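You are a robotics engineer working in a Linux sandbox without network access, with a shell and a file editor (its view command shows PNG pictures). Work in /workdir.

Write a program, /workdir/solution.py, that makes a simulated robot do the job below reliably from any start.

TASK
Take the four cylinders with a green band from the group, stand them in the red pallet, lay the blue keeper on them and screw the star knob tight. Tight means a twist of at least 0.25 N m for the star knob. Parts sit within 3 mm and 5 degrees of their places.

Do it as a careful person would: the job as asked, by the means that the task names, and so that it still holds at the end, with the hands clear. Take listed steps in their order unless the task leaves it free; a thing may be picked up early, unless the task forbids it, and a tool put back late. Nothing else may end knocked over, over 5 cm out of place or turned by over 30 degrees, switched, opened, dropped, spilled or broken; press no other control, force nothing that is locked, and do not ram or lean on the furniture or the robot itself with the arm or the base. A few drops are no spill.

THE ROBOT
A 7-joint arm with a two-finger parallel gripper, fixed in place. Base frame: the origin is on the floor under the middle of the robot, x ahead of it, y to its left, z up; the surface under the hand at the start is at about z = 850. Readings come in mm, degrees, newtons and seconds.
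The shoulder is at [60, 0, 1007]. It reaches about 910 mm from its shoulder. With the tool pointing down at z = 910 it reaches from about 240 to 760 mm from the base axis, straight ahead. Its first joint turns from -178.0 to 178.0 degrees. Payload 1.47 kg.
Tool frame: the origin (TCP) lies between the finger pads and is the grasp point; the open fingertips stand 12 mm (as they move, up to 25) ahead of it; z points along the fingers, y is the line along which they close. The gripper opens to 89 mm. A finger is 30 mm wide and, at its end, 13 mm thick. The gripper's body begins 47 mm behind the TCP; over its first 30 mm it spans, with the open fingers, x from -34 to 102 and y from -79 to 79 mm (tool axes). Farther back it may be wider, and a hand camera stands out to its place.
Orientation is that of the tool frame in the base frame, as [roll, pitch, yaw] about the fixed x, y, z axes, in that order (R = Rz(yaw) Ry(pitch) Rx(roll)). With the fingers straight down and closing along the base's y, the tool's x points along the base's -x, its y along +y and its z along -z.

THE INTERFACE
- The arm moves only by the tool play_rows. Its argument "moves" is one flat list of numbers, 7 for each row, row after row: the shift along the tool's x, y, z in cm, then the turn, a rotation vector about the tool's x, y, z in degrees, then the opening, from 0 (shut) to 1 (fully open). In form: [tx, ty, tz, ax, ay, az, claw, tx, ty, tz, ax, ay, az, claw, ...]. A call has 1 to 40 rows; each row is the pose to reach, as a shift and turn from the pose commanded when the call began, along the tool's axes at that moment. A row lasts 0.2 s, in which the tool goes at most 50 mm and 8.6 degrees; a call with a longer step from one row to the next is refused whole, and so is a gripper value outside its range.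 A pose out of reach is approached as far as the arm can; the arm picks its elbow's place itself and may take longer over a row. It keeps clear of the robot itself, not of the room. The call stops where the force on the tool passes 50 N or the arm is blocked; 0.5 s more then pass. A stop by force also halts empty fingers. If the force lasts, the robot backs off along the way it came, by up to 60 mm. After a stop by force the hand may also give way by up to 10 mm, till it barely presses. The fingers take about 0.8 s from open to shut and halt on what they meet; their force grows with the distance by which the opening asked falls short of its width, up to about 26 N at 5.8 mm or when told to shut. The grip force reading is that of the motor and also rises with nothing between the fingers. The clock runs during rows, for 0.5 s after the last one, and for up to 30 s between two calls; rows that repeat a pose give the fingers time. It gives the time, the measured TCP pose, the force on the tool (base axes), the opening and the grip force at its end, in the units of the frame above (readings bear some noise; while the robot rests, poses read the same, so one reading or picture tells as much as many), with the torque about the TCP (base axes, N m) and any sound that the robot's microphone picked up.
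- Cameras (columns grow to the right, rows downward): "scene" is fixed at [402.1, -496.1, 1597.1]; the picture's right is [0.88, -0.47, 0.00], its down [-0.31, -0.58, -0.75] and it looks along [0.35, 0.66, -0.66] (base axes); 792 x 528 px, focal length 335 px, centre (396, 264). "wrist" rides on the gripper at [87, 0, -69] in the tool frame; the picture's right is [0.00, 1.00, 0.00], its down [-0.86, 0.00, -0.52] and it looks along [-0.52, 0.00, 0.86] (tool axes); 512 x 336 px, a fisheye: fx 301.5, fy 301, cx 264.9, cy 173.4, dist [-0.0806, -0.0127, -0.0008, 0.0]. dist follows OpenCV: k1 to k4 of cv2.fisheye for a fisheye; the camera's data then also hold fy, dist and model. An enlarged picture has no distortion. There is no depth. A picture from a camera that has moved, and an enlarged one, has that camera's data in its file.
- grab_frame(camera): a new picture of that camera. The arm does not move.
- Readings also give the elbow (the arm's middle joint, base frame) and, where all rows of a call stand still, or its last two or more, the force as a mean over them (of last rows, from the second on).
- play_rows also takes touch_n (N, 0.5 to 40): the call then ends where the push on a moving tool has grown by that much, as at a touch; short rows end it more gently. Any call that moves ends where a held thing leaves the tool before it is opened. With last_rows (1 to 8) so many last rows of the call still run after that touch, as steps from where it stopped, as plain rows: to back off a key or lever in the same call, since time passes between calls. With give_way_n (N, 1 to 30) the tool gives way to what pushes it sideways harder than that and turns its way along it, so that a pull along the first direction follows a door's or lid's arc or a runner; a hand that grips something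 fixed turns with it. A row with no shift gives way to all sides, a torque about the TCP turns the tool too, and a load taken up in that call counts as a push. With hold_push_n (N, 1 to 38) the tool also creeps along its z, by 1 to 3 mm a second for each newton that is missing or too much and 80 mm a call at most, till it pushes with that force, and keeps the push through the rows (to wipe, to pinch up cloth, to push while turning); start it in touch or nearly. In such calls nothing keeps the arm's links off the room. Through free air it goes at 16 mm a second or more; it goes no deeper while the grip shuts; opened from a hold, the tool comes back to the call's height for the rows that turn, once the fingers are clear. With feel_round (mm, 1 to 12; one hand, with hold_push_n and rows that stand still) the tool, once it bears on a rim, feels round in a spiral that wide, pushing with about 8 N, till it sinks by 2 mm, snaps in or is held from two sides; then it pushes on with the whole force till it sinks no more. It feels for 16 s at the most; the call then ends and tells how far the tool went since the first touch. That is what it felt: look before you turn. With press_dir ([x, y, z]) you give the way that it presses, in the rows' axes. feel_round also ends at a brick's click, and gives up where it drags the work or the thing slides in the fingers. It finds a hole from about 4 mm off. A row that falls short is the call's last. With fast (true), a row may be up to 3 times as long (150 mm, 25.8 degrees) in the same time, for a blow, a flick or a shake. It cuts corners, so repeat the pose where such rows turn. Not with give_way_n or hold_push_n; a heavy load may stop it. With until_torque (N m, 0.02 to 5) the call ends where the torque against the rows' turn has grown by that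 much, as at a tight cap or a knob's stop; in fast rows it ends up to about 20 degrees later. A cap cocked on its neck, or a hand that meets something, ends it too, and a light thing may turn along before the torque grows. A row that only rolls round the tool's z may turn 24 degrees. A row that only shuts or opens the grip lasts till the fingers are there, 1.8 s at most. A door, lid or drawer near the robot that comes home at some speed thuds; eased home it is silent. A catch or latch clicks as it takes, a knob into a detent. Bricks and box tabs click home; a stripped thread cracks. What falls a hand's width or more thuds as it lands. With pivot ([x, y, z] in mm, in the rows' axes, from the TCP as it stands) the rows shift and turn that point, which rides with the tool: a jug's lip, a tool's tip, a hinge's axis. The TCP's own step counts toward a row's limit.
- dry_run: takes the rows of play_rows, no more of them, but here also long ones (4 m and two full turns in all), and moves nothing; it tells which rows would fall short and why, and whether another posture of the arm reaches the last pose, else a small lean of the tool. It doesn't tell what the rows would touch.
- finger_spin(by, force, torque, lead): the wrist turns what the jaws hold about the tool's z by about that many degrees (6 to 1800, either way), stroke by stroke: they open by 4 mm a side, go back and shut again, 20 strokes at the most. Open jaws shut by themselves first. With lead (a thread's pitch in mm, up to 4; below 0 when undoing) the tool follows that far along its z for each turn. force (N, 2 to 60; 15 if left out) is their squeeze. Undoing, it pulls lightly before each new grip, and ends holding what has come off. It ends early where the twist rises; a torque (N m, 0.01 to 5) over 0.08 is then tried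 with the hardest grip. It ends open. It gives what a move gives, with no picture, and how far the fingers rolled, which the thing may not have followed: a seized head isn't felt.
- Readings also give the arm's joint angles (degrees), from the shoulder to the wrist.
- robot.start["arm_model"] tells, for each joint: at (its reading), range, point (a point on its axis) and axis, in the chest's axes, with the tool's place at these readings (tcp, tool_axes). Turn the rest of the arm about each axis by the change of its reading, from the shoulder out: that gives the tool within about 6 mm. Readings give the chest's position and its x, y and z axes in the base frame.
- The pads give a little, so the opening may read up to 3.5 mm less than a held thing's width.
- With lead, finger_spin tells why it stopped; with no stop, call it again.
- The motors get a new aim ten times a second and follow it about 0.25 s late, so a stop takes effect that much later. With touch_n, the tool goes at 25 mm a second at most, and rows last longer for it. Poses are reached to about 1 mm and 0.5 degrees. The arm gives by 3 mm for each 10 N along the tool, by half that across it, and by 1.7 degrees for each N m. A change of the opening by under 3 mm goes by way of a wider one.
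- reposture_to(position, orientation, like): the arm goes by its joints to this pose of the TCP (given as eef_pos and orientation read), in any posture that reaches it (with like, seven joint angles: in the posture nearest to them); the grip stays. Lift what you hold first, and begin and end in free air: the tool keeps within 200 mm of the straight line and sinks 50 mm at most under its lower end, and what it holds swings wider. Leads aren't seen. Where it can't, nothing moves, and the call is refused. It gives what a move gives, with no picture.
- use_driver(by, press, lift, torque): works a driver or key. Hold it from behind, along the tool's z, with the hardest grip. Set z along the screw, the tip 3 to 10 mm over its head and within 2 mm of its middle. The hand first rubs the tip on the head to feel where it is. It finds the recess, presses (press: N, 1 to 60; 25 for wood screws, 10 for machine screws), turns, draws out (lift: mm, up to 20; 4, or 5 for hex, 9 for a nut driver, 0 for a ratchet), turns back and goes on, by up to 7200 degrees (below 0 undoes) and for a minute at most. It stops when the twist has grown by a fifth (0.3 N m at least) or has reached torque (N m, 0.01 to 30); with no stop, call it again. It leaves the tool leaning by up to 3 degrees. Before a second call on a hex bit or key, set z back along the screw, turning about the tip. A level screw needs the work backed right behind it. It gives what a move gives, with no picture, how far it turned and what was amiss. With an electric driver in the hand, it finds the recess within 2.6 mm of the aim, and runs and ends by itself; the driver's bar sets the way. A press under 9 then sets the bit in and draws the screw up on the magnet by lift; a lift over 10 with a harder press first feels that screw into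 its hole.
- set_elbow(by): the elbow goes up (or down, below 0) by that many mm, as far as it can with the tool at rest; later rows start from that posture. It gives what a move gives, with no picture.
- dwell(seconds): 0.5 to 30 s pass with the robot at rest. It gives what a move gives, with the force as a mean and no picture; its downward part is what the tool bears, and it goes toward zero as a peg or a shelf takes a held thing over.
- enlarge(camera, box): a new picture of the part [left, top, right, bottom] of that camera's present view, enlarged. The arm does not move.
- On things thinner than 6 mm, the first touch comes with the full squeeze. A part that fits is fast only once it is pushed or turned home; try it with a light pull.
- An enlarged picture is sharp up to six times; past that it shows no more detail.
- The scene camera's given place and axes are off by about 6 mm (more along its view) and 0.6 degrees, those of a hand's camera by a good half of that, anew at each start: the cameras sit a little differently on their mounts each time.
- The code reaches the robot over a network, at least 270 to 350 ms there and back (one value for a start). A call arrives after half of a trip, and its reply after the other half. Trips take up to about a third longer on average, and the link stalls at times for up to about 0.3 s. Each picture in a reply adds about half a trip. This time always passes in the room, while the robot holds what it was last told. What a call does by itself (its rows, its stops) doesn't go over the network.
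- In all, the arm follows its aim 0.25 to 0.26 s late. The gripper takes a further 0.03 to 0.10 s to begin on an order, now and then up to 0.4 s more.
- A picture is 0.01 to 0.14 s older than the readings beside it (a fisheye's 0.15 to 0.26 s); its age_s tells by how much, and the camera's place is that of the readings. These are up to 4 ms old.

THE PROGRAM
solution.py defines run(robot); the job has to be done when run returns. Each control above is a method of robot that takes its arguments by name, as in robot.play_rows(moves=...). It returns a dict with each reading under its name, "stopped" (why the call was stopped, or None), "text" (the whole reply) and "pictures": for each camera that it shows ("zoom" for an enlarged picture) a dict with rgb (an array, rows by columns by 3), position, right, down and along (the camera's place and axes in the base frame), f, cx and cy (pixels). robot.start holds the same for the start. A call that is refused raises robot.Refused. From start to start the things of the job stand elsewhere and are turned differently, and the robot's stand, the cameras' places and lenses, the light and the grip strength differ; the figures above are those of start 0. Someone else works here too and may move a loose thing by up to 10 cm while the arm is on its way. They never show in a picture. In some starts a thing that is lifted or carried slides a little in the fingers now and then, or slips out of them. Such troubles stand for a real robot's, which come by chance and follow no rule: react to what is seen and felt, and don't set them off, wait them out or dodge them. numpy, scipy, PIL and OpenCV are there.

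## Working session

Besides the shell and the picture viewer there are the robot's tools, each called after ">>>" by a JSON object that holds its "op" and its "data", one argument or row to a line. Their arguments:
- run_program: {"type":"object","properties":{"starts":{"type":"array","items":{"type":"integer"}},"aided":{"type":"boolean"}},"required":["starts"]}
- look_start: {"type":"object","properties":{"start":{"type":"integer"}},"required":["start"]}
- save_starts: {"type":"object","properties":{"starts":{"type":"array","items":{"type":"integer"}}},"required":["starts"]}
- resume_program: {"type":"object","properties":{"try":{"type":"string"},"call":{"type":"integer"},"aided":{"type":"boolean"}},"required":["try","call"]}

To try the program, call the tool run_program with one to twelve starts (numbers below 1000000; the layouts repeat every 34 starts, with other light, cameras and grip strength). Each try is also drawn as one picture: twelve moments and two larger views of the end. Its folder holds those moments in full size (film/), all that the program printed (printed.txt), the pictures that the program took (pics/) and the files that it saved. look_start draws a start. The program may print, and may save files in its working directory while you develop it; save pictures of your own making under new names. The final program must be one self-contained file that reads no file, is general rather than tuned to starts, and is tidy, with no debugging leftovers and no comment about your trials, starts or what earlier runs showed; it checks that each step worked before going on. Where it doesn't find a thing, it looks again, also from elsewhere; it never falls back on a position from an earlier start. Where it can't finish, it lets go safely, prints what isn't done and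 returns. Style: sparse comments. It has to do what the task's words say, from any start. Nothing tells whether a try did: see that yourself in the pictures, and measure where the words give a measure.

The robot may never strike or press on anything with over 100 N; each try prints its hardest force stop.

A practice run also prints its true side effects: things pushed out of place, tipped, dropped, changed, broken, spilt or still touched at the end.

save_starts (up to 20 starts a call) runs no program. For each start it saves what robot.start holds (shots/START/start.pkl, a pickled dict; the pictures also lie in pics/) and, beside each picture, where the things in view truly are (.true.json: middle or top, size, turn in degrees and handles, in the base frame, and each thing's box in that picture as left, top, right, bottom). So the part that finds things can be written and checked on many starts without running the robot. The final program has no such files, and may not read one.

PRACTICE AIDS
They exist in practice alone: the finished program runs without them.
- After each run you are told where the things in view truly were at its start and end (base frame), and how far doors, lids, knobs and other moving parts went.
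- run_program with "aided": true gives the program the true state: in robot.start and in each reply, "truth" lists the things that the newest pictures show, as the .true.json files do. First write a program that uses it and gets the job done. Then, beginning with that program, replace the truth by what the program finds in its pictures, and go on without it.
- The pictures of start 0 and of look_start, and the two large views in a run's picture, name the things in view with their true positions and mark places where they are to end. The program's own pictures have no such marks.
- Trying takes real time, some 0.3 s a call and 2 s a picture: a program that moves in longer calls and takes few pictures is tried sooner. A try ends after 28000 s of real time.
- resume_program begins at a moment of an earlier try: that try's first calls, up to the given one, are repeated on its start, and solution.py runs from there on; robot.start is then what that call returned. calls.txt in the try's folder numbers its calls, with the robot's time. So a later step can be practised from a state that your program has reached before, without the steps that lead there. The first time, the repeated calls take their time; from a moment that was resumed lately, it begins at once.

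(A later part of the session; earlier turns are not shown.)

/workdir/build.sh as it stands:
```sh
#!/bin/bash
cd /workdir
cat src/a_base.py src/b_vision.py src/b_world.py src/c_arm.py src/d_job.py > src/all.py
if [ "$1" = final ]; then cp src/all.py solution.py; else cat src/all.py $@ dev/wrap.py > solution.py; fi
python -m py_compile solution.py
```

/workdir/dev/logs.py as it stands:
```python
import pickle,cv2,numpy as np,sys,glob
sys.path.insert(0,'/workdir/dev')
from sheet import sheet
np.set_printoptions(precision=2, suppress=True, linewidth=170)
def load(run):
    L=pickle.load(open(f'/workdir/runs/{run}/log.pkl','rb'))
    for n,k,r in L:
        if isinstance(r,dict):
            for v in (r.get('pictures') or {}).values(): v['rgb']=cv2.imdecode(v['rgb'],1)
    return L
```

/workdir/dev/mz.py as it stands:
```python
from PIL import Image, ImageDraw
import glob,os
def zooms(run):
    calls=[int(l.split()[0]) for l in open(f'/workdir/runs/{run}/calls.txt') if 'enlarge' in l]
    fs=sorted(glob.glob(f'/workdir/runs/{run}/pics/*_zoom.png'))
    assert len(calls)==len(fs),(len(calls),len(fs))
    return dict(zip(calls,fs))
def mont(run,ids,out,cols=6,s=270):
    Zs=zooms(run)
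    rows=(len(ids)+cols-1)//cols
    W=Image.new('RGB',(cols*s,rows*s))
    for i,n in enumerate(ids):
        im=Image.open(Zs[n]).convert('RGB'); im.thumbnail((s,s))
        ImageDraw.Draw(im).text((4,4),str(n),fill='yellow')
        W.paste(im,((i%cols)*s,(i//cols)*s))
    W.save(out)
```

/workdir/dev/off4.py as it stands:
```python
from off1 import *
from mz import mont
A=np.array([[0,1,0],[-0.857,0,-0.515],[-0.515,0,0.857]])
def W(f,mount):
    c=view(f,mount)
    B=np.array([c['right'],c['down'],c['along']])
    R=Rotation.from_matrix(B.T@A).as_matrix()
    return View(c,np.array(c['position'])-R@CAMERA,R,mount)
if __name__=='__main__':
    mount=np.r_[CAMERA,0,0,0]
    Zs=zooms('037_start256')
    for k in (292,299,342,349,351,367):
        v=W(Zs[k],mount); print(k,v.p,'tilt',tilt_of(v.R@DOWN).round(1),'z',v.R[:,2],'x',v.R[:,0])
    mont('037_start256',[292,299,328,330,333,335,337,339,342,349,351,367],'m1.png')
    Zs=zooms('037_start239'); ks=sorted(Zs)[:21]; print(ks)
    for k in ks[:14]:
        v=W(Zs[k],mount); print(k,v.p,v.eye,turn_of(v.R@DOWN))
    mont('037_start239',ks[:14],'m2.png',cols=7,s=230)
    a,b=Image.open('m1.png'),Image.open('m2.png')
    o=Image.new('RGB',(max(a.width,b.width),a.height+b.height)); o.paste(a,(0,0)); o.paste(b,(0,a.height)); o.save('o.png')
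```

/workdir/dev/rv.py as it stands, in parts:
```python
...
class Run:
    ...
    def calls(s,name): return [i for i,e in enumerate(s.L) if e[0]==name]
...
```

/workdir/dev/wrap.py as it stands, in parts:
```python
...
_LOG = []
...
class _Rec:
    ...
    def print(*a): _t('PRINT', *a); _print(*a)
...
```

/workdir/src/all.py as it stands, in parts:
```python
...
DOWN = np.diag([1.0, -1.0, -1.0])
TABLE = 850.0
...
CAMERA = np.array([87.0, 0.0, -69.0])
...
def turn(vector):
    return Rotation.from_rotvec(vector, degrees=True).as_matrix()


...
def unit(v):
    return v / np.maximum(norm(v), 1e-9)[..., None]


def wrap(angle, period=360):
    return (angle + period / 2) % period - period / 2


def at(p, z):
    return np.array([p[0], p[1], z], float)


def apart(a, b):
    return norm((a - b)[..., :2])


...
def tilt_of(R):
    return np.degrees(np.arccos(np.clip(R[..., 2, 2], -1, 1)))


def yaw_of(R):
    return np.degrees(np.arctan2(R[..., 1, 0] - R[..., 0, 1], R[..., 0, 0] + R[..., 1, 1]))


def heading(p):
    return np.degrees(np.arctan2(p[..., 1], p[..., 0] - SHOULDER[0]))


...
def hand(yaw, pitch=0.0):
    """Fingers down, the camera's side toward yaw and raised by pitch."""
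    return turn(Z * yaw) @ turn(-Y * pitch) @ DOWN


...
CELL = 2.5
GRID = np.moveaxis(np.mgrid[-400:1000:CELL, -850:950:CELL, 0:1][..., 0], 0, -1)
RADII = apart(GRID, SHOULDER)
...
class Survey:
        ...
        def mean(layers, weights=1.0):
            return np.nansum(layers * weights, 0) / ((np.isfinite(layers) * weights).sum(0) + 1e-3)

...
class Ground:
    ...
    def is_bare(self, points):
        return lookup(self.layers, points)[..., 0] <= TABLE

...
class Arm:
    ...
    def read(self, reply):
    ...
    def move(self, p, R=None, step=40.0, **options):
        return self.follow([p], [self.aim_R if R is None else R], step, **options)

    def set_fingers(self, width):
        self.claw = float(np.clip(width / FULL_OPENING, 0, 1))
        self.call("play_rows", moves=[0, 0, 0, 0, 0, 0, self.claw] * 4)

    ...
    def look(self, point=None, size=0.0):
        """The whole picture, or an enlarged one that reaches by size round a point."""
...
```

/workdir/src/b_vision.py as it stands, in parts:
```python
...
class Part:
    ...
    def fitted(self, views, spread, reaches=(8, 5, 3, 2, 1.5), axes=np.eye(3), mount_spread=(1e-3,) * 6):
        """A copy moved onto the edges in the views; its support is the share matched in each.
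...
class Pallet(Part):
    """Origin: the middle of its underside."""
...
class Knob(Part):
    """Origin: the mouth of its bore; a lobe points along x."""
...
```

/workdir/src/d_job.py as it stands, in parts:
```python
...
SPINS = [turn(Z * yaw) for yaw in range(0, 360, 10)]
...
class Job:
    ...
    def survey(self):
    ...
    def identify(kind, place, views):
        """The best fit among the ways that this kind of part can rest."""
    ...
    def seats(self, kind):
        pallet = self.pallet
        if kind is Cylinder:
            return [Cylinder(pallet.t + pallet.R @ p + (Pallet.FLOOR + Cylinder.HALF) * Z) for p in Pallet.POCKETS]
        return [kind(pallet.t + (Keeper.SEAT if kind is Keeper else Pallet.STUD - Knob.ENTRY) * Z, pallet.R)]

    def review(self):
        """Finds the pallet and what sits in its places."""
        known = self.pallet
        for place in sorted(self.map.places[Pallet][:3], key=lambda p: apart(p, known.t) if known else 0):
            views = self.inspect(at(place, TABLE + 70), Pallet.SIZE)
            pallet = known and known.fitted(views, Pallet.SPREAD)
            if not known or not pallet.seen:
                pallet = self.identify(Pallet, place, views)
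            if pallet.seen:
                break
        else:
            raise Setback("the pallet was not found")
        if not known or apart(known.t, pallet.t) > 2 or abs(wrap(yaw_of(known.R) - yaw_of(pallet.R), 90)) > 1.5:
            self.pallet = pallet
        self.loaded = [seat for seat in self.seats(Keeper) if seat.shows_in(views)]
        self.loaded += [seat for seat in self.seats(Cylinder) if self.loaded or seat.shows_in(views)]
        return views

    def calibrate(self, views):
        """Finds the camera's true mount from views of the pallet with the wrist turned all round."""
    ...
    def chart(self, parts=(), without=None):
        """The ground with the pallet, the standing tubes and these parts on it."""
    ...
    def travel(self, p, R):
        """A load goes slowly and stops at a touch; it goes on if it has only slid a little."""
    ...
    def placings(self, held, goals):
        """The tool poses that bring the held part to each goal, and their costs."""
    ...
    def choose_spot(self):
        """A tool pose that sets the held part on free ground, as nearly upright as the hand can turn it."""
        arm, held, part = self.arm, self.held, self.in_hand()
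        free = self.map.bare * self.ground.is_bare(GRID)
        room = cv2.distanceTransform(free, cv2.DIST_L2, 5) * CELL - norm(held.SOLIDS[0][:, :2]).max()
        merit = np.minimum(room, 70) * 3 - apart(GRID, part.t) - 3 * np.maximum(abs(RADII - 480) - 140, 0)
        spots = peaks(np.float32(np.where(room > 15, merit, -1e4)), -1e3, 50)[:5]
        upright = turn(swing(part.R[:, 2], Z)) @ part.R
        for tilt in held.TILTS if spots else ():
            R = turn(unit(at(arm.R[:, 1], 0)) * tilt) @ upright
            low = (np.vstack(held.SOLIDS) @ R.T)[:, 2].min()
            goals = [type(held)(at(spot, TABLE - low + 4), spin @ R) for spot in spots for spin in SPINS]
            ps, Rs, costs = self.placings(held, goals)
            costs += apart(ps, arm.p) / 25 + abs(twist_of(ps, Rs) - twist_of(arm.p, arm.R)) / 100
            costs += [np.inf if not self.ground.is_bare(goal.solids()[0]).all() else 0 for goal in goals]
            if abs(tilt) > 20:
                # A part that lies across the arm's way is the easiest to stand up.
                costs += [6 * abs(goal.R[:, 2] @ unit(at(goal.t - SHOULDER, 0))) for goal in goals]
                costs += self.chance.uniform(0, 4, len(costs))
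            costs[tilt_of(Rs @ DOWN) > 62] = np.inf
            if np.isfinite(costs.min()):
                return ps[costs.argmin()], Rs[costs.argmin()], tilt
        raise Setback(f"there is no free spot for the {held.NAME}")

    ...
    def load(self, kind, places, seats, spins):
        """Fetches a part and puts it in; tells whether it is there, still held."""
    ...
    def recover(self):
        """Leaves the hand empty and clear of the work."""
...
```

```bash
cd /workdir && python - <<'E'
def sub(f,a,b):
    s=open(f).read(); assert s.count(a)==1,(f,a,s.count(a)); open(f,'w').write(s.replace(a,b))
sub('src/d_job.py','''            pallet = known and known.fitted(views, Pallet.SPREAD)
            if not known or not pallet.seen:
                pallet = self.identify(Pallet, place, views)
            if pallet.seen:
''','''            # A pallet that was moved along a side still fits its old pose in part.
            fits = [known.fitted(views, Pallet.SPREAD)] if known else []
            pallet = max(fits + [self.identify(Pallet, place, views)], key=lambda part: part.support.mean())
            if pallet.seen:
''')
sub('src/d_job.py','''            R = turn(unit(at(arm.R[:, 1], 0)) * tilt) @ upright
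''','''            R = upright @ turn(held.R[1] * tilt)
''')
E
./build.sh final; cd dev; cat > off6.py <<'E'
from off4 import *
import glob,re,sys
from multiprocessing import Pool
END={204:(186,324,77),207:(150,611,-114),210:(192,398,105),213:(271,243,-45),216:(200,393,150),219:(337,327,119),222:(268,325,-62),225:(408,66,56),231:(186,357,-115),234:(208,327,42),237:(178,340,91),
244:(192,398,105),256:(268,325,-62),262:(261,262,-135),240:(133,344,76),242:(264,272,138),243:(260,256,151),245:(207,319,112),246:(299,201,67),248:(211,271,24),249:(286,281,-57),251:(373,291,-168)}
def one(s):
    run=('035' if s<238 else '037')+f'_start{s}'
    L=[l.split() for l in open(f'/workdir/runs/{run}/calls.txt')]
    Zs=zooms(run); x,y,a=END[s]
    mount=np.r_[CAMERA,0,0,0]; ks=sorted(Zs)
    vs=[W(Zs[k],mount) for k in ks[:7]]
    known=Pallet((x,y,850),turn(Z*a)).fitted(vs[:3],Pallet.SPREAD).fitted(vs,(5,5,0.1,0.01,0.01,3),(10,6,4,2.5,1.5,1.5),mount_spread=(4,4,4,.4,.4,.4))
    grabs=[int(l[0]) for l in L if l[3]=='grab_frame']
    last=[g for g,h in zip(grabs,grabs[1:]+[1e9]) if h-g>6][1:]
    out=[];rng=np.random.default_rng(s)
    for g in last:
        ids=[k for k in ks if k>g][:3]
        vs=[W(Zs[k],mount) for k in ids]
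        f=known.fitted(vs,Pallet.SPREAD)
        n=Job.identify(Pallet,at(known.t+rng.normal(0,10,3),850),vs)
        b=max([f,n],key=lambda p:p.support.mean())
        out.append((s,g,f.support.mean(),n.support.mean(),apart(f.t,known.t),apart(b.t,known.t),abs(wrap(yaw_of(b.R)-yaw_of(known.R),90)),b.seen))
    return out
if __name__=='__main__':
    with Pool(4) as P: R=sum(P.map(one,END),[])
    R=np.array(R,float); print(len(R),'min support',R[:,2].min(),'all seen',R[:,7].all())
    print('old fit off: max',R[:,4].max(),'>2:',(R[:,4]>2).sum(),' new: max',R[:,5].max(),'>2:',(R[:,5]>2).sum(),'yaw max',R[:,6].max())
    print(R[R[:,5]>2])
E
python off6.py
```

```text
146 min support 0.4424905969053052 all seen True
old fit off: max 2.1777285523136194 >2: 1  new: max 2.151223532997153 >2: 1 yaw max 0.20287776995539275
[[210.   306.     0.73   0.77   2.18   2.15   0.04   1.  ]]
```

>>> {"op": "resume_program", "data": {
  "try": "037_start256",
  "call": 306,
  "aided": false
}}

```text
start 256: the program ran to its end; ended at 1407 s after 334 calls; force stops 0; side effects: none; picture: runs/038_start256/film.png
truly, at the start (base frame, mm): transfer pallet middle [268.0, 325.0, 936.0], turned -62.0 degrees; banded cylinder middle [312.0, 615.0, 909.0], turned 61.0 degrees; banded cylinder middle [449.0, 420.0, 909.0], turned 136.0 degrees; banded cylinder middle [533.0, 356.0, 909.0], turned -105.0 degrees; banded cylinder middle [420.0, 546.0, 909.0], turned 33.0 degrees; keeper cross middle [477.0, 157.0, 873.0], turned 65.0 degrees; star knob middle [592.0, 294.0, 865.0], turned -56.0 degrees; keeper tray middle [597.0, 93.0, 857.0], turned -47.0 degrees
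truly, at the end (base frame, mm): transfer pallet middle [268.0, 325.0, 936.0], turned -62.0 degrees; banded cylinder middle [248.0, 264.0, 921.0], turned 11.0 degrees; banded cylinder middle [286.0, 385.0, 921.0], turned 115.0 degrees; banded cylinder middle [328.0, 307.0, 921.0], turned -165.0 degrees; banded cylinder middle [298.0, 531.0, 909.0], turned 59.0 degrees; keeper cross middle [267.0, 326.0, 988.0], turned 28.0 degrees; star knob middle [642.0, 282.0, 865.0], turned -161.0 degrees; black cylinder middle [596.0, 408.0, 909.0], turned 66.0 degrees; black cylinder middle [594.0, 481.0, 909.0], turned 29.0 degrees
Setback: the views of the pallet do not agree.
Setback: the views of the pallet do not agree.
Setback: the views of the pallet do not agree.
Setback: the views of the pallet do not agree.
Setback: the views of the pallet do not agree.
Setback: the views of the pallet do not agree.
Setback: the views of the pallet do not agree.
Setback: the views of the pallet do not agree.
Setback: the views of the pallet do not agree.
Setback: the views of the pallet do not agree.
Not done: the cylinders, the keeper and the knob.
```

View /workdir/runs/038_start256/film.png

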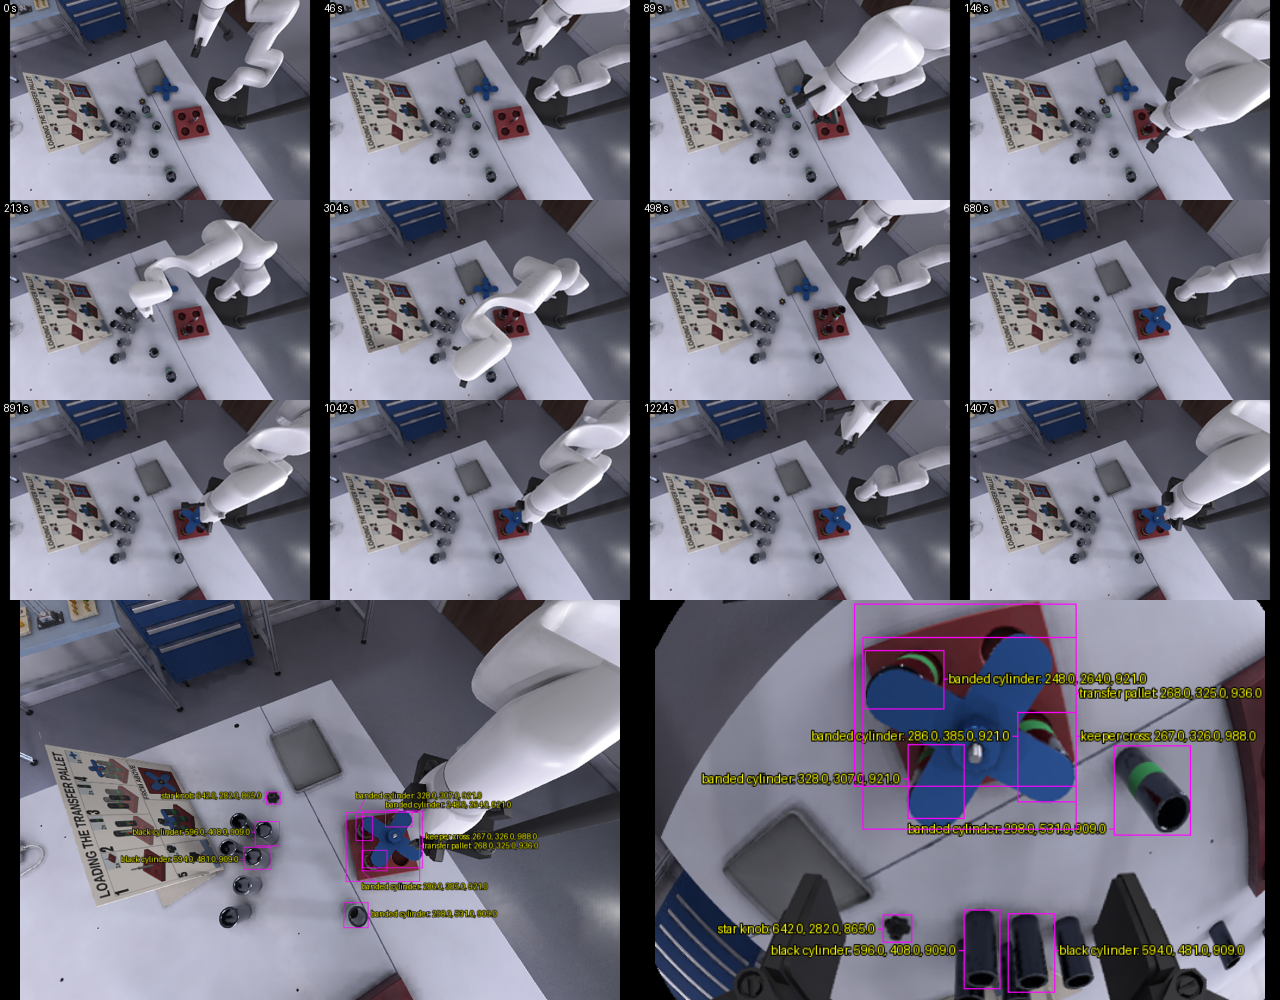

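```bash
cd /workdir && ls dev/*.py | tr '\n' ' '; cat dev/k5.py; cat dev/wrap.py; head -3 runs/038_start256/calls.txt
```

```text
dev/a1.py dev/a2.py dev/a3.py dev/a4.py dev/a5.py dev/arm0.py dev/base0.py dev/base1.py dev/e1.py dev/e10.py dev/e2.py dev/e3.py dev/e4.py dev/e5.py dev/e6.py dev/e7.py dev/e8.py dev/e9.py dev/ed.py dev/final_candidate_1.py dev/final_candidate_2.py dev/k1.py dev/k2.py dev/k3.py dev/k4.py dev/k5.py dev/logs.py dev/m1.py dev/m2.py dev/m3.py dev/mz.py dev/off1.py dev/off2.py dev/off3.py dev/off4.py dev/off5.py dev/off6.py dev/p1.py dev/p2.py dev/rv.py dev/sheet.py dev/t1.py dev/t10.py dev/t11.py dev/t2.py dev/t3.py dev/t4.py dev/t5.py dev/t6.py dev/t7.py dev/t8.py dev/t9.py dev/vis0.py dev/wrap.py dev/x1.py dev/x2.py dev/x3.py dev/x4.py dev/x5.py dev/x6.py 

# practice only: lets parts slip on purpose over the pallet
_insert = Job.insert; _count = {}
def insert(self, goals):
    kind = type(self.held); n = len(self.loaded); arm = self.arm
    if (kind, n) in _count or kind.__name__ not in KINDS: return _insert(self, goals)
    _count[kind, n] = 1
    rng = np.random.default_rng(int(self.pallet.t[0]) + n)
    ps, Rs, costs = self.placings(self.held, goals); b = costs.argmin()
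    if not np.isfinite(costs[b]): return _insert(self, goals)
    way, Ws = self.ground.route(arm.aim_p, arm.aim_R, ps[b] + (kind.ENTRY + 12) * Z, Rs[b], np.vstack([gripper(arm.opening)] + self.held.solids()), low=True)
    near = [i for i in range(len(way)) if not self.ground.is_bare(self.held.solids()[0] @ Ws[i].T + way[i]).all()]
    i = near[rng.integers(len(near))]
    arm.move(way[0], step=12); arm.follow(way[1:i + 1], Ws[1:i + 1], 20)
    arm.set_fingers(arm.opening + 5); arm.claw = 0.0
    arm.look()
    print('slipped at', arm.p.round(), [(t['centre'], t['tilt']) for t in _LOG[-1][2]['truth'] if t['name'] == _N[kind.__name__] and apart(np.array(t['centre']), arm.p) < 150 and t['centre'][2] != 921])
    raise Setback('experiment')
Job.insert = insert
KINDS = ('Keeper', 'Knob')
_adv = Job.advance
def advance(self):
    r = _adv(self)
    return r or len(self.loaded) == 4 and KINDS == ('Cylinder',)
Job.advance = advance


# ---- development wrapper
import pickle as _pk, time as _tm, traceback as _tb
np.set_printoptions(precision=2, suppress=True, linewidth=170)
_LOG = []
_run = run
class _Rec:
    def __init__(s, r):
        s._r = r; s.start = r.start; s.Refused = r.Refused; _LOG.append(('start', {}, s._pack(r.start)))
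    def _pack(s, r):
        r = dict(r)
        if r.get('pictures'):
            r['pictures'] = {k: {**v, 'rgb': cv2.imencode('.png', np.asarray(v['rgb']))[1]} for k, v in r['pictures'].items()}
        return r
    def __getattr__(s, name):
        def f(**kw):
            try: r = getattr(s._r, name)(**kw)
            except s.Refused as e:
                _LOG.append((name, kw, str(e))); raise
            _LOG.append((name, kw, s._pack(r)))
            return r
        return f
import sys as _sys
_TR = []; _N = {'Band': 'banded cylinder', 'Pallet': 'transfer pallet', 'Cylinder': 'banded cylinder', 'Keeper': 'keeper cross', 'Knob': 'star knob'}
_UP = {'Band': 0, 'Pallet': 86, 'Cylinder': 0, 'Keeper': 20, 'Knob': 15.2}; _PER = {'Band': 1e-9, 'Pallet': 90, 'Cylinder': 1e-9, 'Keeper': 90, 'Knob': 60}
def _t(*a): _TR.append(f'#{len(_LOG) - 1} ' + ' '.join(map(str, a)))
def _desc(p):
    k = type(p).__name__; c = p.t + p.R[:, 2] * _UP[k]; s = f'{k} {p.t.round(1)} tilt {tilt_of(p.R):.1f} sup {p.support.round(2)}'
    T = [t for e in _LOG[-3:] if isinstance(e[2], dict) for t in e[2].get('truth') or [] if t['name'] == _N[k]][::-1]
    if T:
        t = min(T, key=lambda t: norm(c - t['centre']) // 15); s += f" err {(c - t['centre']).round(1)} yaw {wrap(yaw_of(p.R) - t['yaw'], _PER[k]):.1f} ttilt {t['tilt']}"
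    return s
def _hook(cls, name, show):
    f = cls.__dict__[name]; st = isinstance(f, staticmethod); g = f.__func__ if st else f
    def h(*a, **k):
        who = _sys._getframe(1).f_code.co_name; r = g(*a, **k); m = show(r, who, *a, **k)
        if m: _t(name, m)
        return r
    setattr(cls, name, staticmethod(h) if st else h)
if 'Job' in globals():
    _hook(Part, 'fitted', lambda r, who, *a, **k: None if who in ('identify', '<listcomp>', '__init__') or who == '<genexpr>' and r.support.max() < .5 or who == 'examine' and r.support[0] < .3 or who == 'shows_in' and r.support.max() < .35 else who + ' ' + _desc(r))
    _hook(Job, 'identify', lambda r, who, *a: _desc(r))
    _hook(Job, 'calibrate', lambda r, who, s, *a: f'{s.arm.mount.round(2)}')
    _hook(Job, 'take_on', lambda r, who, s, *a: f'{s.held.t.round(1)} axis {turn_of(turn(swing(-Z, s.held.R[:, 2]))).round(1)} open {s.arm.opening}')
    _hook(Job, 'choose_grasp', lambda r, who, s, *a: f'{r[0].round(0)} r {apart(r[0], SHOULDER):.0f} twist {twist_of(r[0], r[1]):.0f} lean {tilt_of(r[1] @ DOWN):.0f}')
    _hook(Ground, 'route', lambda r, who, s, *a, **k: f'to {r[0][-1].round(0)} z {r[0][:, 2].min():.0f}..{r[0][:, 2].max():.0f} len {apart(r[0][1:], r[0][:-1]).sum():.0f} twist {twist_of(r[0][-1], r[1][-1]):.0f}' if k['low'] else None)
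    _hook(Arm, 'call', lambda r, who, s, c, **k: f"{c} t={r['time_s']:.0f} p={s.p.round(1)} F={r['contact_force']} T={r['ft_torque']} o={r['opening']} {(r['stopped'] or '')[:45]} {(r['fingers rolled'], r['joint angles']) if c == 'finger_spin' else ''}" if r['stopped'] or 'touch_n' in k or 'hold_push_n' in k or 'until_torque' in k or c == 'finger_spin' else None)
    _print = print
    def print(*a): _t('PRINT', *a); _print(*a)
def run(robot):
    try: _run(_Rec(robot))
    except Exception: print(_tb.format_exc()[-900:])
    finally:
        _pk.dump(_LOG, open('log.pkl', 'wb')); open('trace.txt', 'w').write('\n'.join(_TR) + '\n')
1 1.9 s play_rows
2 5.5 s reposture_to
3 5.7 s grab_frame
```

```bash
cd /workdir && for k in k3 k4; do echo "--- $k"; cat dev/$k.py | head -60; done
```

```text
--- k3


_tight = Job.tighten
def _more(job):
    _tight(job)
    arm = job.arm
    def show(tag):
        arm.look(arm.p - 22 * Z, 130)
        print(tag, [(t['centre'], t['yaw']) for t in _LOG[-1][2].get('truth') or [] if t['name'] in ('star knob', 'transfer pallet')])
    show('0.35')
    for T in (0.35, 0.5, 0.7, 1.0):
        r = arm.spin(by=60, lead=LEAD, torque=T)
        show(f"{T} {r['fingers rolled']} {r['text'][r['text'].find('strokes'):][:100]!r}")
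Job.tighten = _more
--- k4


# practice only: lays a part down in an awkward way first, then runs the job
_real = run
def run(robot):
    job = Job(robot); arm = job.arm
    job.withdraw(); job.survey(); views = job.review(); job.ground = job.chart(); job.calibrate(views)
    mode = int(round(job.pallet.t[0] / 5)) % 2 if MODE is None else MODE
    kind = Knob if mode else Cylinder
    for _ in range(3):
        try:
            part = job.find(kind, sorted(job.map.places[kind][:1 if mode else 4], key=lambda p: apart(p, SHOULDER)))
            job.grip(part, [part]); break
        except Setback: job.recover(); job.withdraw(); job.survey()
    arm.move(arm.aim_p + 26 * Z, step=6); job.examine()
    room = cv2.distanceTransform(job.map.bare * job.ground.is_bare(GRID), cv2.DIST_L2, 5) * CELL
    merit = np.minimum(room, 150) - 2 * np.maximum(abs(RADII - 500) - 60, 0) - 0.05 * apart(GRID, arm.p)
    spot = GRID.reshape(-1, 3)[merit.argmax()]
    yaw = heading(spot) + np.random.default_rng(int(job.pallet.t[1])).uniform(-110, 110)
    job.travel(at(spot, arm.p[2] + 20), hand(yaw))
    R = hand(yaw, -42 if mode else -32)
    low = (job.held.solids()[0] @ R.T)[:, 2].min() if not mode else (np.vstack(job.held.solids()) @ R.T)[:, 2].min()
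    arm.move(arm.aim_p, R, step=10)
    arm.move(at(spot, TABLE - low + (12 if mode else 2)), R, step=3, touch_n=4)
    arm.set_fingers(88)
    arm.move(arm.aim_p + 120 * Z, step=10)
    arm.look()
    print('laid', [(t['centre'], t['tilt']) for t in _LOG[-1][2]['truth'] if t['name'] == _N[kind.__name__] and t['tilt'] > 5])
    robot.start = {**robot.start, **arm.reply}
    _real(robot)
MODE = None
```

```bash
cd /workdir && cat > dev/k6.py <<'E'


# practice only: tips the knob onto the table, then has the program stand it up again
def run(robot):
    job = Job(robot); arm = job.arm
    rng = np.random.default_rng(int(abs(arm.p[0] * 10)))
    def truth():
        arm.look()
        return [(t['centre'], t['tilt']) for t in _LOG[-1][2]['truth'] if t['name'] == 'star knob']
    def insert(goals):
        ps, Rs, costs = job.placings(job.held, goals)
        return np.isfinite(costs.min()) and tilt_of(job.held.R @ DOWN) <= Knob.SLANT + 4
    job.insert = insert
    drops, hist = 0, []
    for _ in range(16):
        try:
            job.recover(); job.survey(); views = job.review(); job.ground = job.chart()
            if not job.calibrated: job.calibrate(views)
            if not job.load(Knob, job.map.places[Knob], job.seats(Knob), SPINS):
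                hist.append(f'set{[t for _, t in truth()]}'); continue
            hist.append('OK')
            if drops == 3: break
            drops += 1
            room = cv2.distanceTransform(job.map.bare * job.ground.is_bare(GRID), cv2.DIST_L2, 5) * CELL
            merit = np.minimum(room, 90) - 2 * np.maximum(abs(RADII - 500) - 120, 0) - 0.05 * apart(GRID, arm.p + rng.normal(0, 200, 3))
            spot = GRID.reshape(-1, 3)[merit.argmax()]
            yaw = heading(spot) + rng.uniform(-60, 60)
            job.travel(at(spot, TABLE + 190), hand(yaw))
            R = hand(yaw, 50)
            arm.move(arm.aim_p, R, step=10)
            arm.move(at(spot, TABLE + rng.uniform(60, 85)), R, step=3, touch_n=4)
            arm.set_fingers(88); job.held = None
            arm.move(arm.aim_p + 120 * Z, step=10)
            hist.append(f'DROP{[t for _, t in truth()]}')
        except Setback as e:
            hist.append(f'<{e}>')
    print(' '.join(hist))
E
./build.sh dev/k6.py
```

```text
(no output)
```

>>> {"op": "run_program", "data": {
  "starts": [18,1,4,9,13,21,26,30],
  "aided": true
}}

```text
start 18: the program ran to its end; ended at 1514 s after 746 calls; force stops 0; side effects: none; picture: runs/039_start18/film.png
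truly, at the start (base frame, mm): transfer pallet middle [268.0, 325.0, 936.0], turned -62.0 degrees; banded cylinder middle [312.0, 615.0, 909.0], turned 61.0 degrees; banded cylinder middle [449.0, 420.0, 909.0], turned 136.0 degrees; banded cylinder middle [533.0, 356.0, 909.0], turned -105.0 degrees; banded cylinder middle [420.0, 546.0, 909.0], turned 33.0 degrees; keeper cross middle [477.0, 157.0, 873.0], turned 65.0 degrees; star knob middle [592.0, 294.0, 865.0], turned -56.0 degrees
truly, at the end (base frame, mm): transfer pallet middle [268.0, 325.0, 936.0], turned -62.0 degrees; banded cylinder middle [312.0, 615.0, 909.0], turned 61.0 degrees; banded cylinder middle [449.0, 420.0, 909.0], turned 136.0 degrees; banded cylinder middle [533.0, 356.0, 909.0], turned -105.0 degrees; banded cylinder middle [420.0, 546.0, 909.0], turned 33.0 degrees; keeper cross middle [477.0, 157.0, 873.0], turned 65.0 degrees; star knob middle [216.0, 420.0, 870.0], turned -157.0 degrees
OK DROP[180] set[90] set[0] <the star knob is no longer where it was> OK DROP[90] <the star knob cannot be gripped where it is> <the star knob was not found> <the star knob cannot be gripped where it is> <the star knob cannot be gripped where it is> <the star knob was not found> <the star knob cannot be gripped where it is> <the star knob cannot be gripped where it is> <the star knob was not found> <the star knob cannot be gripped where it is> <the star knob was not found> <the star knob was not found>

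start 1: the program ran to its end; ended at 1516 s after 728 calls; force stops 0; side effects: pal knob is still touched; picture: runs/039_start1/film.png
truly, at the start (base frame, mm): transfer pallet middle [193.0, 303.0, 936.0], turned 124.0 degrees; banded cylinder middle [199.0, 616.0, 909.0], turned 163.0 degrees; banded cylinder middle [308.0, 452.0, 909.0], turned 119.0 degrees; banded cylinder middle [549.0, 353.0, 909.0], turned -140.0 degrees; banded cylinder middle [387.0, 568.0, 909.0], turned 128.0 degrees; keeper cross middle [468.0, 29.0, 873.0], turned 78.0 degrees; star knob middle [587.0, 293.0, 865.0], turned -169.0 degrees; black cylinder middle [490.0, 443.0, 909.0], turned 66.0 degrees; black cylinder middle [488.0, 517.0, 909.0], turned 29.0 degrees
truly, at the end (base frame, mm): transfer pallet middle [193.0, 303.0, 936.0], turned 124.0 degrees; banded cylinder middle [199.0, 616.0, 909.0], turned 163.0 degrees; banded cylinder middle [308.0, 452.0, 909.0], turned 119.0 degrees; banded cylinder middle [549.0, 353.0, 909.0], turned -140.0 degrees; banded cylinder middle [387.0, 568.0, 909.0], turned 128.0 degrees; keeper cross middle [468.0, 29.0, 873.0], turned 78.0 degrees; star knob middle [-25.0, 555.0, 909.0], turned -113.0 degrees; red fixture board middle [59.0, 970.0, 922.0], turned -43.0 degrees
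OK DROP[180] set[90] <the star knob has left the fingers> <the star knob was not found> <the star knob was not found> <the star knob was not found> <the star knob was not found> <the star knob was not found> <the star knob was not found> set[90] set[60] <the star knob has left the fingers> set[0] OK DROP[180] <there is no free way within reach> <there is no free way within reach>

start 4: the program ran to its end; ended at 1375 s after 772 calls; force stops 0; side effects: none; picture: runs/039_start4/film.png
truly, at the start (base frame, mm): transfer pallet middle [264.0, 272.0, 936.0], turned 138.0 degrees; banded cylinder middle [443.0, 509.0, 909.0], turned -70.0 degrees; banded cylinder middle [500.0, 293.0, 909.0], turned 99.0 degrees; banded cylinder middle [399.0, 366.0, 909.0], turned -48.0 degrees; banded cylinder middle [278.0, 523.0, 909.0], turned -47.0 degrees; keeper cross middle [492.0, 41.0, 874.0], turned -57.0 degrees; star knob middle [634.0, 220.0, 865.0], turned -112.0 degrees; keeper tray middle [510.0, 11.0, 857.0], turned -57.0 degrees
truly, at the end (base frame, mm): transfer pallet middle [264.0, 272.0, 936.0], turned 138.0 degrees; banded cylinder middle [443.0, 509.0, 909.0], turned -70.0 degrees; banded cylinder middle [500.0, 293.0, 909.0], turned 99.0 degrees; banded cylinder middle [399.0, 366.0, 909.0], turned -48.0 degrees; banded cylinder middle [278.0, 523.0, 909.0], turned -47.0 degrees; keeper cross middle [492.0, 41.0, 874.0], turned -57.0 degrees; star knob middle [627.0, 100.0, 865.0], turned 21.0 degrees; black cylinder middle [561.0, 372.0, 909.0], turned 66.0 degrees; keeper tray middle [510.0, 11.0, 857.0], turned -57.0 degrees
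OK DROP[180] <the star knob was not found> <the star knob was not found> <the star knob was not found> <the star knob was not found> <the star knob was not found> <the star knob was not found> <the star knob was not found> <the star knob was not found> <the star knob was not found> <the star knob was not found> <the star knob was not found> <the star knob was not found> <the star knob was not found> <the star knob was not found> <the star knob was not found>

start 9: the program ran to its end; ended at 598 s after 281 calls; force stops 0; side effects: none; picture: runs/039_start9/film.png
truly, at the start (base frame, mm): transfer pallet middle [271.0, 243.0, 936.0], turned -45.0 degrees; banded cylinder middle [236.0, 599.0, 909.0], turned -110.0 degrees; banded cylinder middle [282.0, 443.0, 909.0], turned -104.0 degrees; banded cylinder middle [613.0, 256.0, 909.0], turned 147.0 degrees; banded cylinder middle [332.0, 533.0, 909.0], turned -128.0 degrees; keeper cross middle [499.0, 79.0, 874.0], turned -57.0 degrees; star knob middle [392.0, 405.0, 865.0], turned -130.0 degrees; black cylinder middle [525.0, 407.0, 909.0], turned 66.0 degrees; black cylinder middle [523.0, 481.0, 909.0], turned 29.0 degrees; black cylinder middle [520.0, 554.0, 909.0], turned -8.0 degrees; black cylinder middle [599.0, 407.0, 909.0], turned 103.0 degrees; black cylinder middle [596.0, 482.0, 909.0], turned 140.0 degrees; black cylinder middle [519.0, 630.0, 909.0], turned -45.0 degrees
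truly, at the end (base frame, mm): transfer pallet middle [271.0, 243.0, 936.0], turned -45.0 degrees; banded cylinder middle [236.0, 599.0, 909.0], turned -110.0 degrees; banded cylinder middle [282.0, 443.0, 909.0], turned -104.0 degrees; banded cylinder middle [613.0, 256.0, 909.0], turned 147.0 degrees; banded cylinder middle [332.0, 533.0, 909.0], turned -128.0 degrees; keeper cross middle [499.0, 79.0, 874.0], turned -57.0 degrees; star knob middle [113.0, 304.0, 865.0], turned 75.0 degrees
OK DROP[90] <the star knob was not found> set[0] OK DROP[180] <the arm fell short while travelling> <the arm fell short while rising> <the arm fell short while rising> <the arm fell short while rising> <the arm fell short while rising> <the arm fell short while rising> <the arm fell short while rising> <the arm fell short while rising> <the arm fell short while rising> <the arm fell short while rising> <the arm fell short while rising> <the arm fell short while rising>

start 13: the program ran to its end; ended at 1401 s after 765 calls; force stops 0; side effects: none; picture: runs/039_start13/film.png
truly, at the start (base frame, mm): transfer pallet middle [373.0, 291.0, 936.0], turned -168.0 degrees; banded cylinder middle [636.0, 489.0, 909.0], turned 95.0 degrees; banded cylinder middle [625.0, 89.0, 909.0], turned 76.0 degrees; banded cylinder middle [545.0, 268.0, 909.0], turned 61.0 degrees; banded cylinder middle [636.0, 262.0, 909.0], turned 91.0 degrees; keeper cross middle [349.0, -25.0, 874.0], turned -121.0 degrees; star knob middle [574.0, -8.0, 865.0], turned 153.0 degrees; black cylinder middle [660.0, 167.0, 909.0], turned 21.0 degrees; keeper tray middle [386.0, 18.0, 857.0], turned -78.0 degrees; black cylinder middle [710.0, 220.0, 909.0], turned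 -16.0 degrees; black cylinder middle [712.0, 114.0, 909.0], turned 58.0 degrees; black cylinder middle [759.0, 274.0, 909.0], turned -53.0 degrees
truly, at the end (base frame, mm): transfer pallet middle [373.0, 291.0, 936.0], turned -168.0 degrees; banded cylinder middle [636.0, 489.0, 909.0], turned 95.0 degrees; banded cylinder middle [625.0, 89.0, 909.0], turned 76.0 degrees; banded cylinder middle [545.0, 268.0, 909.0], turned 61.0 degrees; banded cylinder middle [636.0, 262.0, 909.0], turned 91.0 degrees; keeper cross middle [349.0, -25.0, 874.0], turned -121.0 degrees; star knob middle [574.0, -139.0, 870.0], turned 161.0 degrees
OK DROP[180] <the star knob was not found> <the star knob was not found> <the star knob was not found> <the star knob was not found> <the star knob was not found> <the star knob was not found> <the star knob was not found> <the star knob was not found> <the star knob was not found> <the star knob was not found> set[90] <the star knob was not found> <the star knob was not found> <the star knob was not found> <the star knob was not found>

start 21: the program ran to its end; ended at 948 s after 409 calls; force stops 0; side effects: pal knob is still touched; picture: runs/039_start21/film.png
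truly, at the start (base frame, mm): transfer pallet middle [408.0, 66.0, 936.0], turned 56.0 degrees; banded cylinder middle [643.0, 247.0, 909.0], turned -161.0 degrees; banded cylinder middle [596.0, 69.0, 909.0], turned -149.0 degrees; banded cylinder middle [620.0, -13.0, 909.0], turned 158.0 degrees; banded cylinder middle [670.0, 148.0, 909.0], turned -22.0 degrees; keeper cross middle [634.0, -240.0, 871.0], turned 81.0 degrees; star knob middle [501.0, -340.0, 869.0], turned 14.0 degrees; keeper tray middle [476.0, -230.0, 857.0], turned -90.0 degrees
truly, at the end (base frame, mm): transfer pallet middle [408.0, 66.0, 936.0], turned 56.0 degrees; banded cylinder middle [596.0, 69.0, 909.0], turned -149.0 degrees; banded cylinder middle [620.0, -13.0, 909.0], turned 158.0 degrees; banded cylinder middle [670.0, 148.0, 909.0], turned -22.0 degrees; keeper cross middle [634.0, -240.0, 871.0], turned 81.0 degrees; star knob middle [448.0, 446.0, 892.0], turned 45.0 degrees; red fixture board middle [778.0, 594.0, 922.0], turned -88.0 degrees
OK DROP[60] <the arm was stopped while lifting> OK DROP[180] OK DROP[180] set[90] set[60] set[0] OK

start 26: the program ran to its end; ended at 667 s after 284 calls; force stops 0; side effects: pal knob is still touched; picture: runs/039_start26/film.png
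truly, at the start (base frame, mm): transfer pallet middle [182.0, 401.0, 936.0], turned -48.0 degrees; banded cylinder middle [431.0, 473.0, 909.0], turned 137.0 degrees; banded cylinder middle [390.0, 642.0, 909.0], turned -39.0 degrees; banded cylinder middle [352.0, 444.0, 909.0], turned -7.0 degrees; banded cylinder middle [296.0, 505.0, 909.0], turned 17.0 degrees; keeper cross middle [389.0, 202.0, 873.0], turned -131.0 degrees; star knob middle [578.0, 138.0, 865.0], turned -6.0 degrees; black cylinder middle [490.0, 514.0, 909.0], turned 66.0 degrees; black cylinder middle [488.0, 587.0, 909.0], turned 29.0 degrees
truly, at the end (base frame, mm): transfer pallet middle [182.0, 401.0, 936.0], turned -48.0 degrees; banded cylinder middle [431.0, 473.0, 909.0], turned 137.0 degrees; banded cylinder middle [390.0, 642.0, 909.0], turned -39.0 degrees; banded cylinder middle [352.0, 444.0, 909.0], turned -7.0 degrees; banded cylinder middle [296.0, 505.0, 909.0], turned 17.0 degrees; keeper cross middle [390.0, 201.0, 873.0], turned -132.0 degrees; star knob middle [244.0, 593.0, 890.0], turned -166.0 degrees; black cylinder middle [488.0, 587.0, 909.0], turned 29.0 degrees; black cylinder middle [484.0, 660.0, 909.0], turned -8.0 degrees; black cylinder middle [490.0, 514.0, 909.0], turned 66.0 degrees; black cylinder middle [484.0, 736.0, 909.0], turned -45.0 degrees; black cylinder middle [560.0, 588.0, 909.0], turned 140.0 degrees; black cylinder middle [563.0, 513.0, 909.0], turned 103.0 degrees; keeper tray middle [485.0, 252.0, 857.0], turned -32.0 degrees
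OK DROP[60] set[0] OK <the star knob has left the fingers> OK DROP[60] set[0] OK

start 30: the program ran to its end; ended at 1471 s after 795 calls; force stops 0; side effects: none; picture: runs/039_start30/film.png
truly, at the start (base frame, mm): transfer pallet middle [208.0, 327.0, 936.0], turned 42.0 degrees; banded cylinder middle [398.0, 616.0, 909.0], turned 25.0 degrees; banded cylinder middle [595.0, 257.0, 909.0], turned 25.0 degrees; banded cylinder middle [304.0, 582.0, 909.0], turned -168.0 degrees; banded cylinder middle [395.0, 438.0, 909.0], turned 145.0 degrees; keeper cross middle [362.0, 84.0, 872.0], turned 93.0 degrees; star knob middle [492.0, 178.0, 869.0], turned -142.0 degrees; keeper tray middle [519.0, 110.0, 857.0], turned -46.0 degrees
truly, at the end (base frame, mm): transfer pallet middle [208.0, 327.0, 936.0], turned 42.0 degrees; banded cylinder middle [398.0, 616.0, 909.0], turned 25.0 degrees; banded cylinder middle [595.0, 257.0, 909.0], turned 25.0 degrees; banded cylinder middle [304.0, 582.0, 909.0], turned -168.0 degrees; banded cylinder middle [395.0, 438.0, 909.0], turned 145.0 degrees; keeper cross middle [362.0, 84.0, 872.0], turned 93.0 degrees; star knob middle [-95.0, 544.0, 865.0], turned -46.0 degrees
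OK DROP[180] OK DROP[180] OK DROP[180] <the star knob was not found> <the star knob was not found> <the star knob was not found> <the star knob was not found> <the star knob was not found> <the star knob was not found> <the star knob was not found> <the star knob was not found> <the star knob was not found> <the star knob was not found> <the star knob was not found> <the star knob was not found> <the star knob was not found>
```

```bash
cd /workdir && cp dev/final_candidate_2.py solution.py; cat dev/rv.py; for s in 30 21; do echo "== $s"; grep -E "identify Knob|take_on|choose_grasp|fitted (grip|examine)" runs/039_start$s/trace.txt | head -18 | cut -c1-190; done; echo == 9; tail -32 runs/039_start9/trace.txt | cut -c1-190 | head -14
```

```text
from logs import *
import re,warnings,time
exec(open('/workdir/src/all.py').read())
NAMES={Pallet:'transfer pallet',Cylinder:'banded cylinder',Keeper:'keeper cross',Knob:'star knob'}
UP={Pallet:86,Cylinder:0,Keeper:20,Knob:15.2}
class Run:
    def __init__(s,name):
        s.L=load(name);s.name=name
        class Rb: start=s.L[0][2]
        a=Arm(Rb);s.pose={}
        try: s.trace=open(f'/workdir/runs/{name}/trace.txt').read()
        except OSError: s.trace=''
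        m=re.search(r'calibrate \[(.*)\]',s.trace)
        s.mount=np.array(m.group(1).split(),float) if m else a.mount
        for i,(n,k,r) in enumerate(s.L):
            if isinstance(r,dict) and 'eef_pos' in r: a.read(r)
            s.pose[i]=a.p,a.R
    def view(s,i):
        P=s.L[i][2]['pictures'];return View(P.get('zoom') or P['wrist'],*s.pose[i],s.mount.copy())
    def truth(s,i,kind=None):
        return [t for t in s.L[i][2].get('truth') or [] if kind is None or t['name']==NAMES[kind]]
    def calls(s,name): return [i for i,e in enumerate(s.L) if e[0]==name]
def true_part(kind,t): return kind(np.array(t['centre'])-UP[kind]*Z,turn(Z*t['yaw']))
def overlay(part,v,reach=2,gain=1.0,text=''):
    im=np.uint8(np.clip(np.nan_to_num(v.rgb[...,::-1])*gain,0,255)).copy()
    if part is not None:
      for col,e in part.edges(part.R.T@(v.eye-part.t)):
        if not e.size: continue
        e=e@part.R.T;e[0]+=part.t;ac,off,f,vis=find_edges(v,e,col,reach)
        for u,w,o,d in zip(*v.project(e[0]),f,off):
            if abs(u)+abs(w)<1e4: cv2.circle(im,(int(u*16),int(w*16)),26,(0,255,255) if o and abs(d)<.8 else (255,0,255) if o else (0,0,255),-1,cv2.LINE_AA,4)
    cv2.putText(im,text,(5,18),0,.55,(255,255,255),1)
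    return im
== 30
#47 identify Knob [492.5 177.5 852.6] tilt 1.2 sup [0.93 1.   0.94] err [ 0.2 -0.3 -1.3] yaw 0.5 ttilt 0
#47 choose_grasp [492. 178. 890.] r 467 twist 44 lean 1
#50 fitted grip Knob [492.4 178.5 852.5] tilt 1.1 sup [0.86] err [ 0.1  0.6 -1.3] yaw 1.0 ttilt 0
#54 take_on [ 0.2  0.2 37.3] axis [-0.  -0.1  0. ] open 64.0
#57 fitted examine Knob [491.  180.1 878. ] tilt 0.8 sup [0.77] err [-0.8  0.1 -0.8] yaw 0.6 ttilt 1
#57 take_on [-1.5 -0.  37.1] axis [-0.  -2.2  0. ] open 39.3
#94 identify Knob [-115.6  846.2  856.7] tilt 88.0 sup [0.04 0.38 0.21] err [-582.   960.1   -7.8] yaw -28.0 ttilt 180
#100 identify Knob [498.1 234.1 882.2] tilt 177.9 sup [0.26 0.25 0.19] err [ 16.7 343.8   2. ] yaw 27.1 ttilt 180
#106 identify Knob [ 480.9 -109.4  831.9] tilt 0.6 sup [0.59 0.74 0.65] err [  0.    0.5 -17.9] yaw -0.0 ttilt 180
#106 choose_grasp [ 481. -110.  877.] r 435 twist -15 lean 0
#109 fitted grip Knob [ 480.3 -109.5  831.8] tilt 0.6 sup [0.49] err [ -0.6   0.3 -18. ] yaw -0.8 ttilt 180
#113 take_on [ 0.1  0.2 43.2] axis [0.5 0.1 0. ] open 63.5
#116 fitted examine Knob [ 481.2 -109.1  858.8] tilt 1.2 sup [0.42] err [-0.1 -0.2  8.9] yaw 0.3 ttilt 180
#116 fitted examine Knob [ 480.  -109.1  857.9] tilt 0.4 sup [0.45] err [-1.  -0.2  8.1] yaw 0.4 ttilt 180
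#116 fitted examine Knob [ 487.6 -109.2  862.8] tilt 8.5 sup [0.43] err [  4.4  -0.3 -13.2] yaw -0.2 ttilt 180
#116 fitted examine Knob [ 474.2 -109.   859. ] tilt 13.9 sup [0.42] err [-3.2 -0.1  8.7] yaw 0.5 ttilt 180
#116 fitted examine Knob [ 509.3 -109.7  869.1] tilt 49.0 sup [0.34] err [ 16.9  -0.6 -11.9] yaw -0.0 ttilt 180
#116 fitted examine Knob [ 469.1 -108.9  852.6] tilt 14.6 sup [0.3] err [-8.  -0.1  2.3] yaw 0.5 ttilt 180
== 21
#48 identify Knob [ 501.3 -340.5  854.3] tilt 0.5 sup [0.92 1.   0.94] err [ 0.2 -0.4  0.5] yaw -0.0 ttilt 0
#48 choose_grasp [ 501. -340.  891.] r 557 twist 8 lean 0
#51 fitted grip Knob [ 500.3 -340.8  854.6] tilt 0.2 sup [0.9] err [-0.7 -0.8  0.8] yaw 0.4 ttilt 0
#53 take_on [-0.  -1.4 37.4] axis [ 0.5 -0.4  0. ] open 63.9
#56 fitted examine Knob [ 499.2 -340.4  879.8] tilt 1.1 sup [0.81] err [0.3 0.3 1. ] yaw -0.1 ttilt 1
#56 take_on [-1.1  0.1 38. ] axis [ 0.8 -1.6  0. ] open 39.1
#92 identify Knob [ 305.5 -510.6  856.4] tilt 58.6 sup [0.89 0.97 0.9 ] err [ 0.2  0.5 -1.7] yaw -18.6 ttilt 60
#92 choose_grasp [ 317. -481.  878.] r 546 twist 49 lean 59
#95 fitted grip Knob [ 304.5 -511.2  856.9] tilt 58.6 sup [0.99] err [-0.8 -0.1 -1.2] yaw -18.4 ttilt 60
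#97 take_on [-1.8  0.2 39.3] axis [-0.1  0.1  0. ] open 64.3
#130 identify Knob [ 301.9 -524.1  856.9] tilt 58.8 sup [0.91 0.95 0.95] err [ 0.9  0.9 -1.2] yaw -18.7 ttilt 60
#130 choose_grasp [ 329. -507.  878.] r 574 twist 86 lean 59
#133 fitted grip Knob [ 301.  -524.3  857. ] tilt 58.9 sup [0.99] err [-0.1  0.7 -1.2] yaw -18.6 ttilt 60
#137 take_on [-3.  -0.1 39.1] axis [-0.1  0.2  0. ] open 64.0
#140 fitted examine Knob [ 301.4 -523.6  883.5] tilt 59.0 sup [0.99] err [0.4 0.4 0.3] yaw -18.8 ttilt 60
#140 take_on [-2.1  0.4 38.1] axis [0.3 0.1 0. ] open 44.0
#177 identify Knob [546.9 648.4 875.3] tilt 78.2 sup [0.07 0.35 0.16] err [ 148.3 1085.9   13.4] yaw -29.3 ttilt 180
#183 identify Knob [642.3 544.2 869. ] tilt 82.2 sup [0.19 0.37 0.08] err [ 223.1 1001.4    6. ] yaw -11.1 ttilt 180
== 9
#158 fitted grip Knob [437.  246.3 866.6] tilt 90.6 sup [0.62] err [ 0.5  0.2 -3.5] yaw 0.4 ttilt 90
#161 call play_rows t=334 p=[439.6 214.3 882.1] F=[0.7, 0.1, 0.7] T=[0.0, -0.03, 0.04] o=64.7  
#161 take_on [17.1  0.4 31.3] axis [ 0. 55.  0.] open 64.7
#164 fitted examine Knob [435.9 246.1 893.3] tilt 86.1 sup [0.76] err [-0.6 -0.   0.4] yaw 0.3 ttilt 90
#164 take_on [18.2 -0.3 29.4] axis [-0.1 50.4  0. ] open 43.9
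#164 route to [436. 341. 913.] z 913..921 len 127 twist -94
#166 call play_rows t=349 p=[436.6 340.4 912.3] F=[-0.1, 0.2, -0.7] T=[-0.02, -0.03, -0.05] o=43.9  
#167 fitted examine Knob [438.7 337.8 877.8] tilt 16.0 sup [0.8] err [-0.2 -1.  -0.6] yaw -0.7 ttilt 14
#167 take_on [19.6 -0.2 28.6] axis [ 0.2 56.   0. ] open 43.9
#168 call play_rows t=355 p=[437.1 341.6 886.2] F=[-0.4, 0.1, 0.4] T=[-0.01, 0.01, 0.04] o=43.9 stopped in row 21: the force on the tool chan 
#195 fitted review Pallet [270.3 244.1 850. ] tilt 0.0 sup [0.95 0.8  0.97] err [-0.7  1.1  0. ] yaw -0.3 ttilt 0
#195 identify Pallet [270.2 244.1 850. ] tilt 0.0 sup [0.95 0.8  0.97] err [-0.8  1.1 -0. ] yaw -0.3 ttilt 0
#201 identify Knob [440.8 339.4 851.1] tilt 0.9 sup [0.93 1.   0.95] err [0.6 1.5 1.3] yaw -0.1 ttilt 0
#201 fitted shows_in Knob [440.8 339.4 851.2] tilt 0.9 sup [0.92 1.   0.95] err [0.6 1.5 1.4] yaw -0.1 ttilt 0
```

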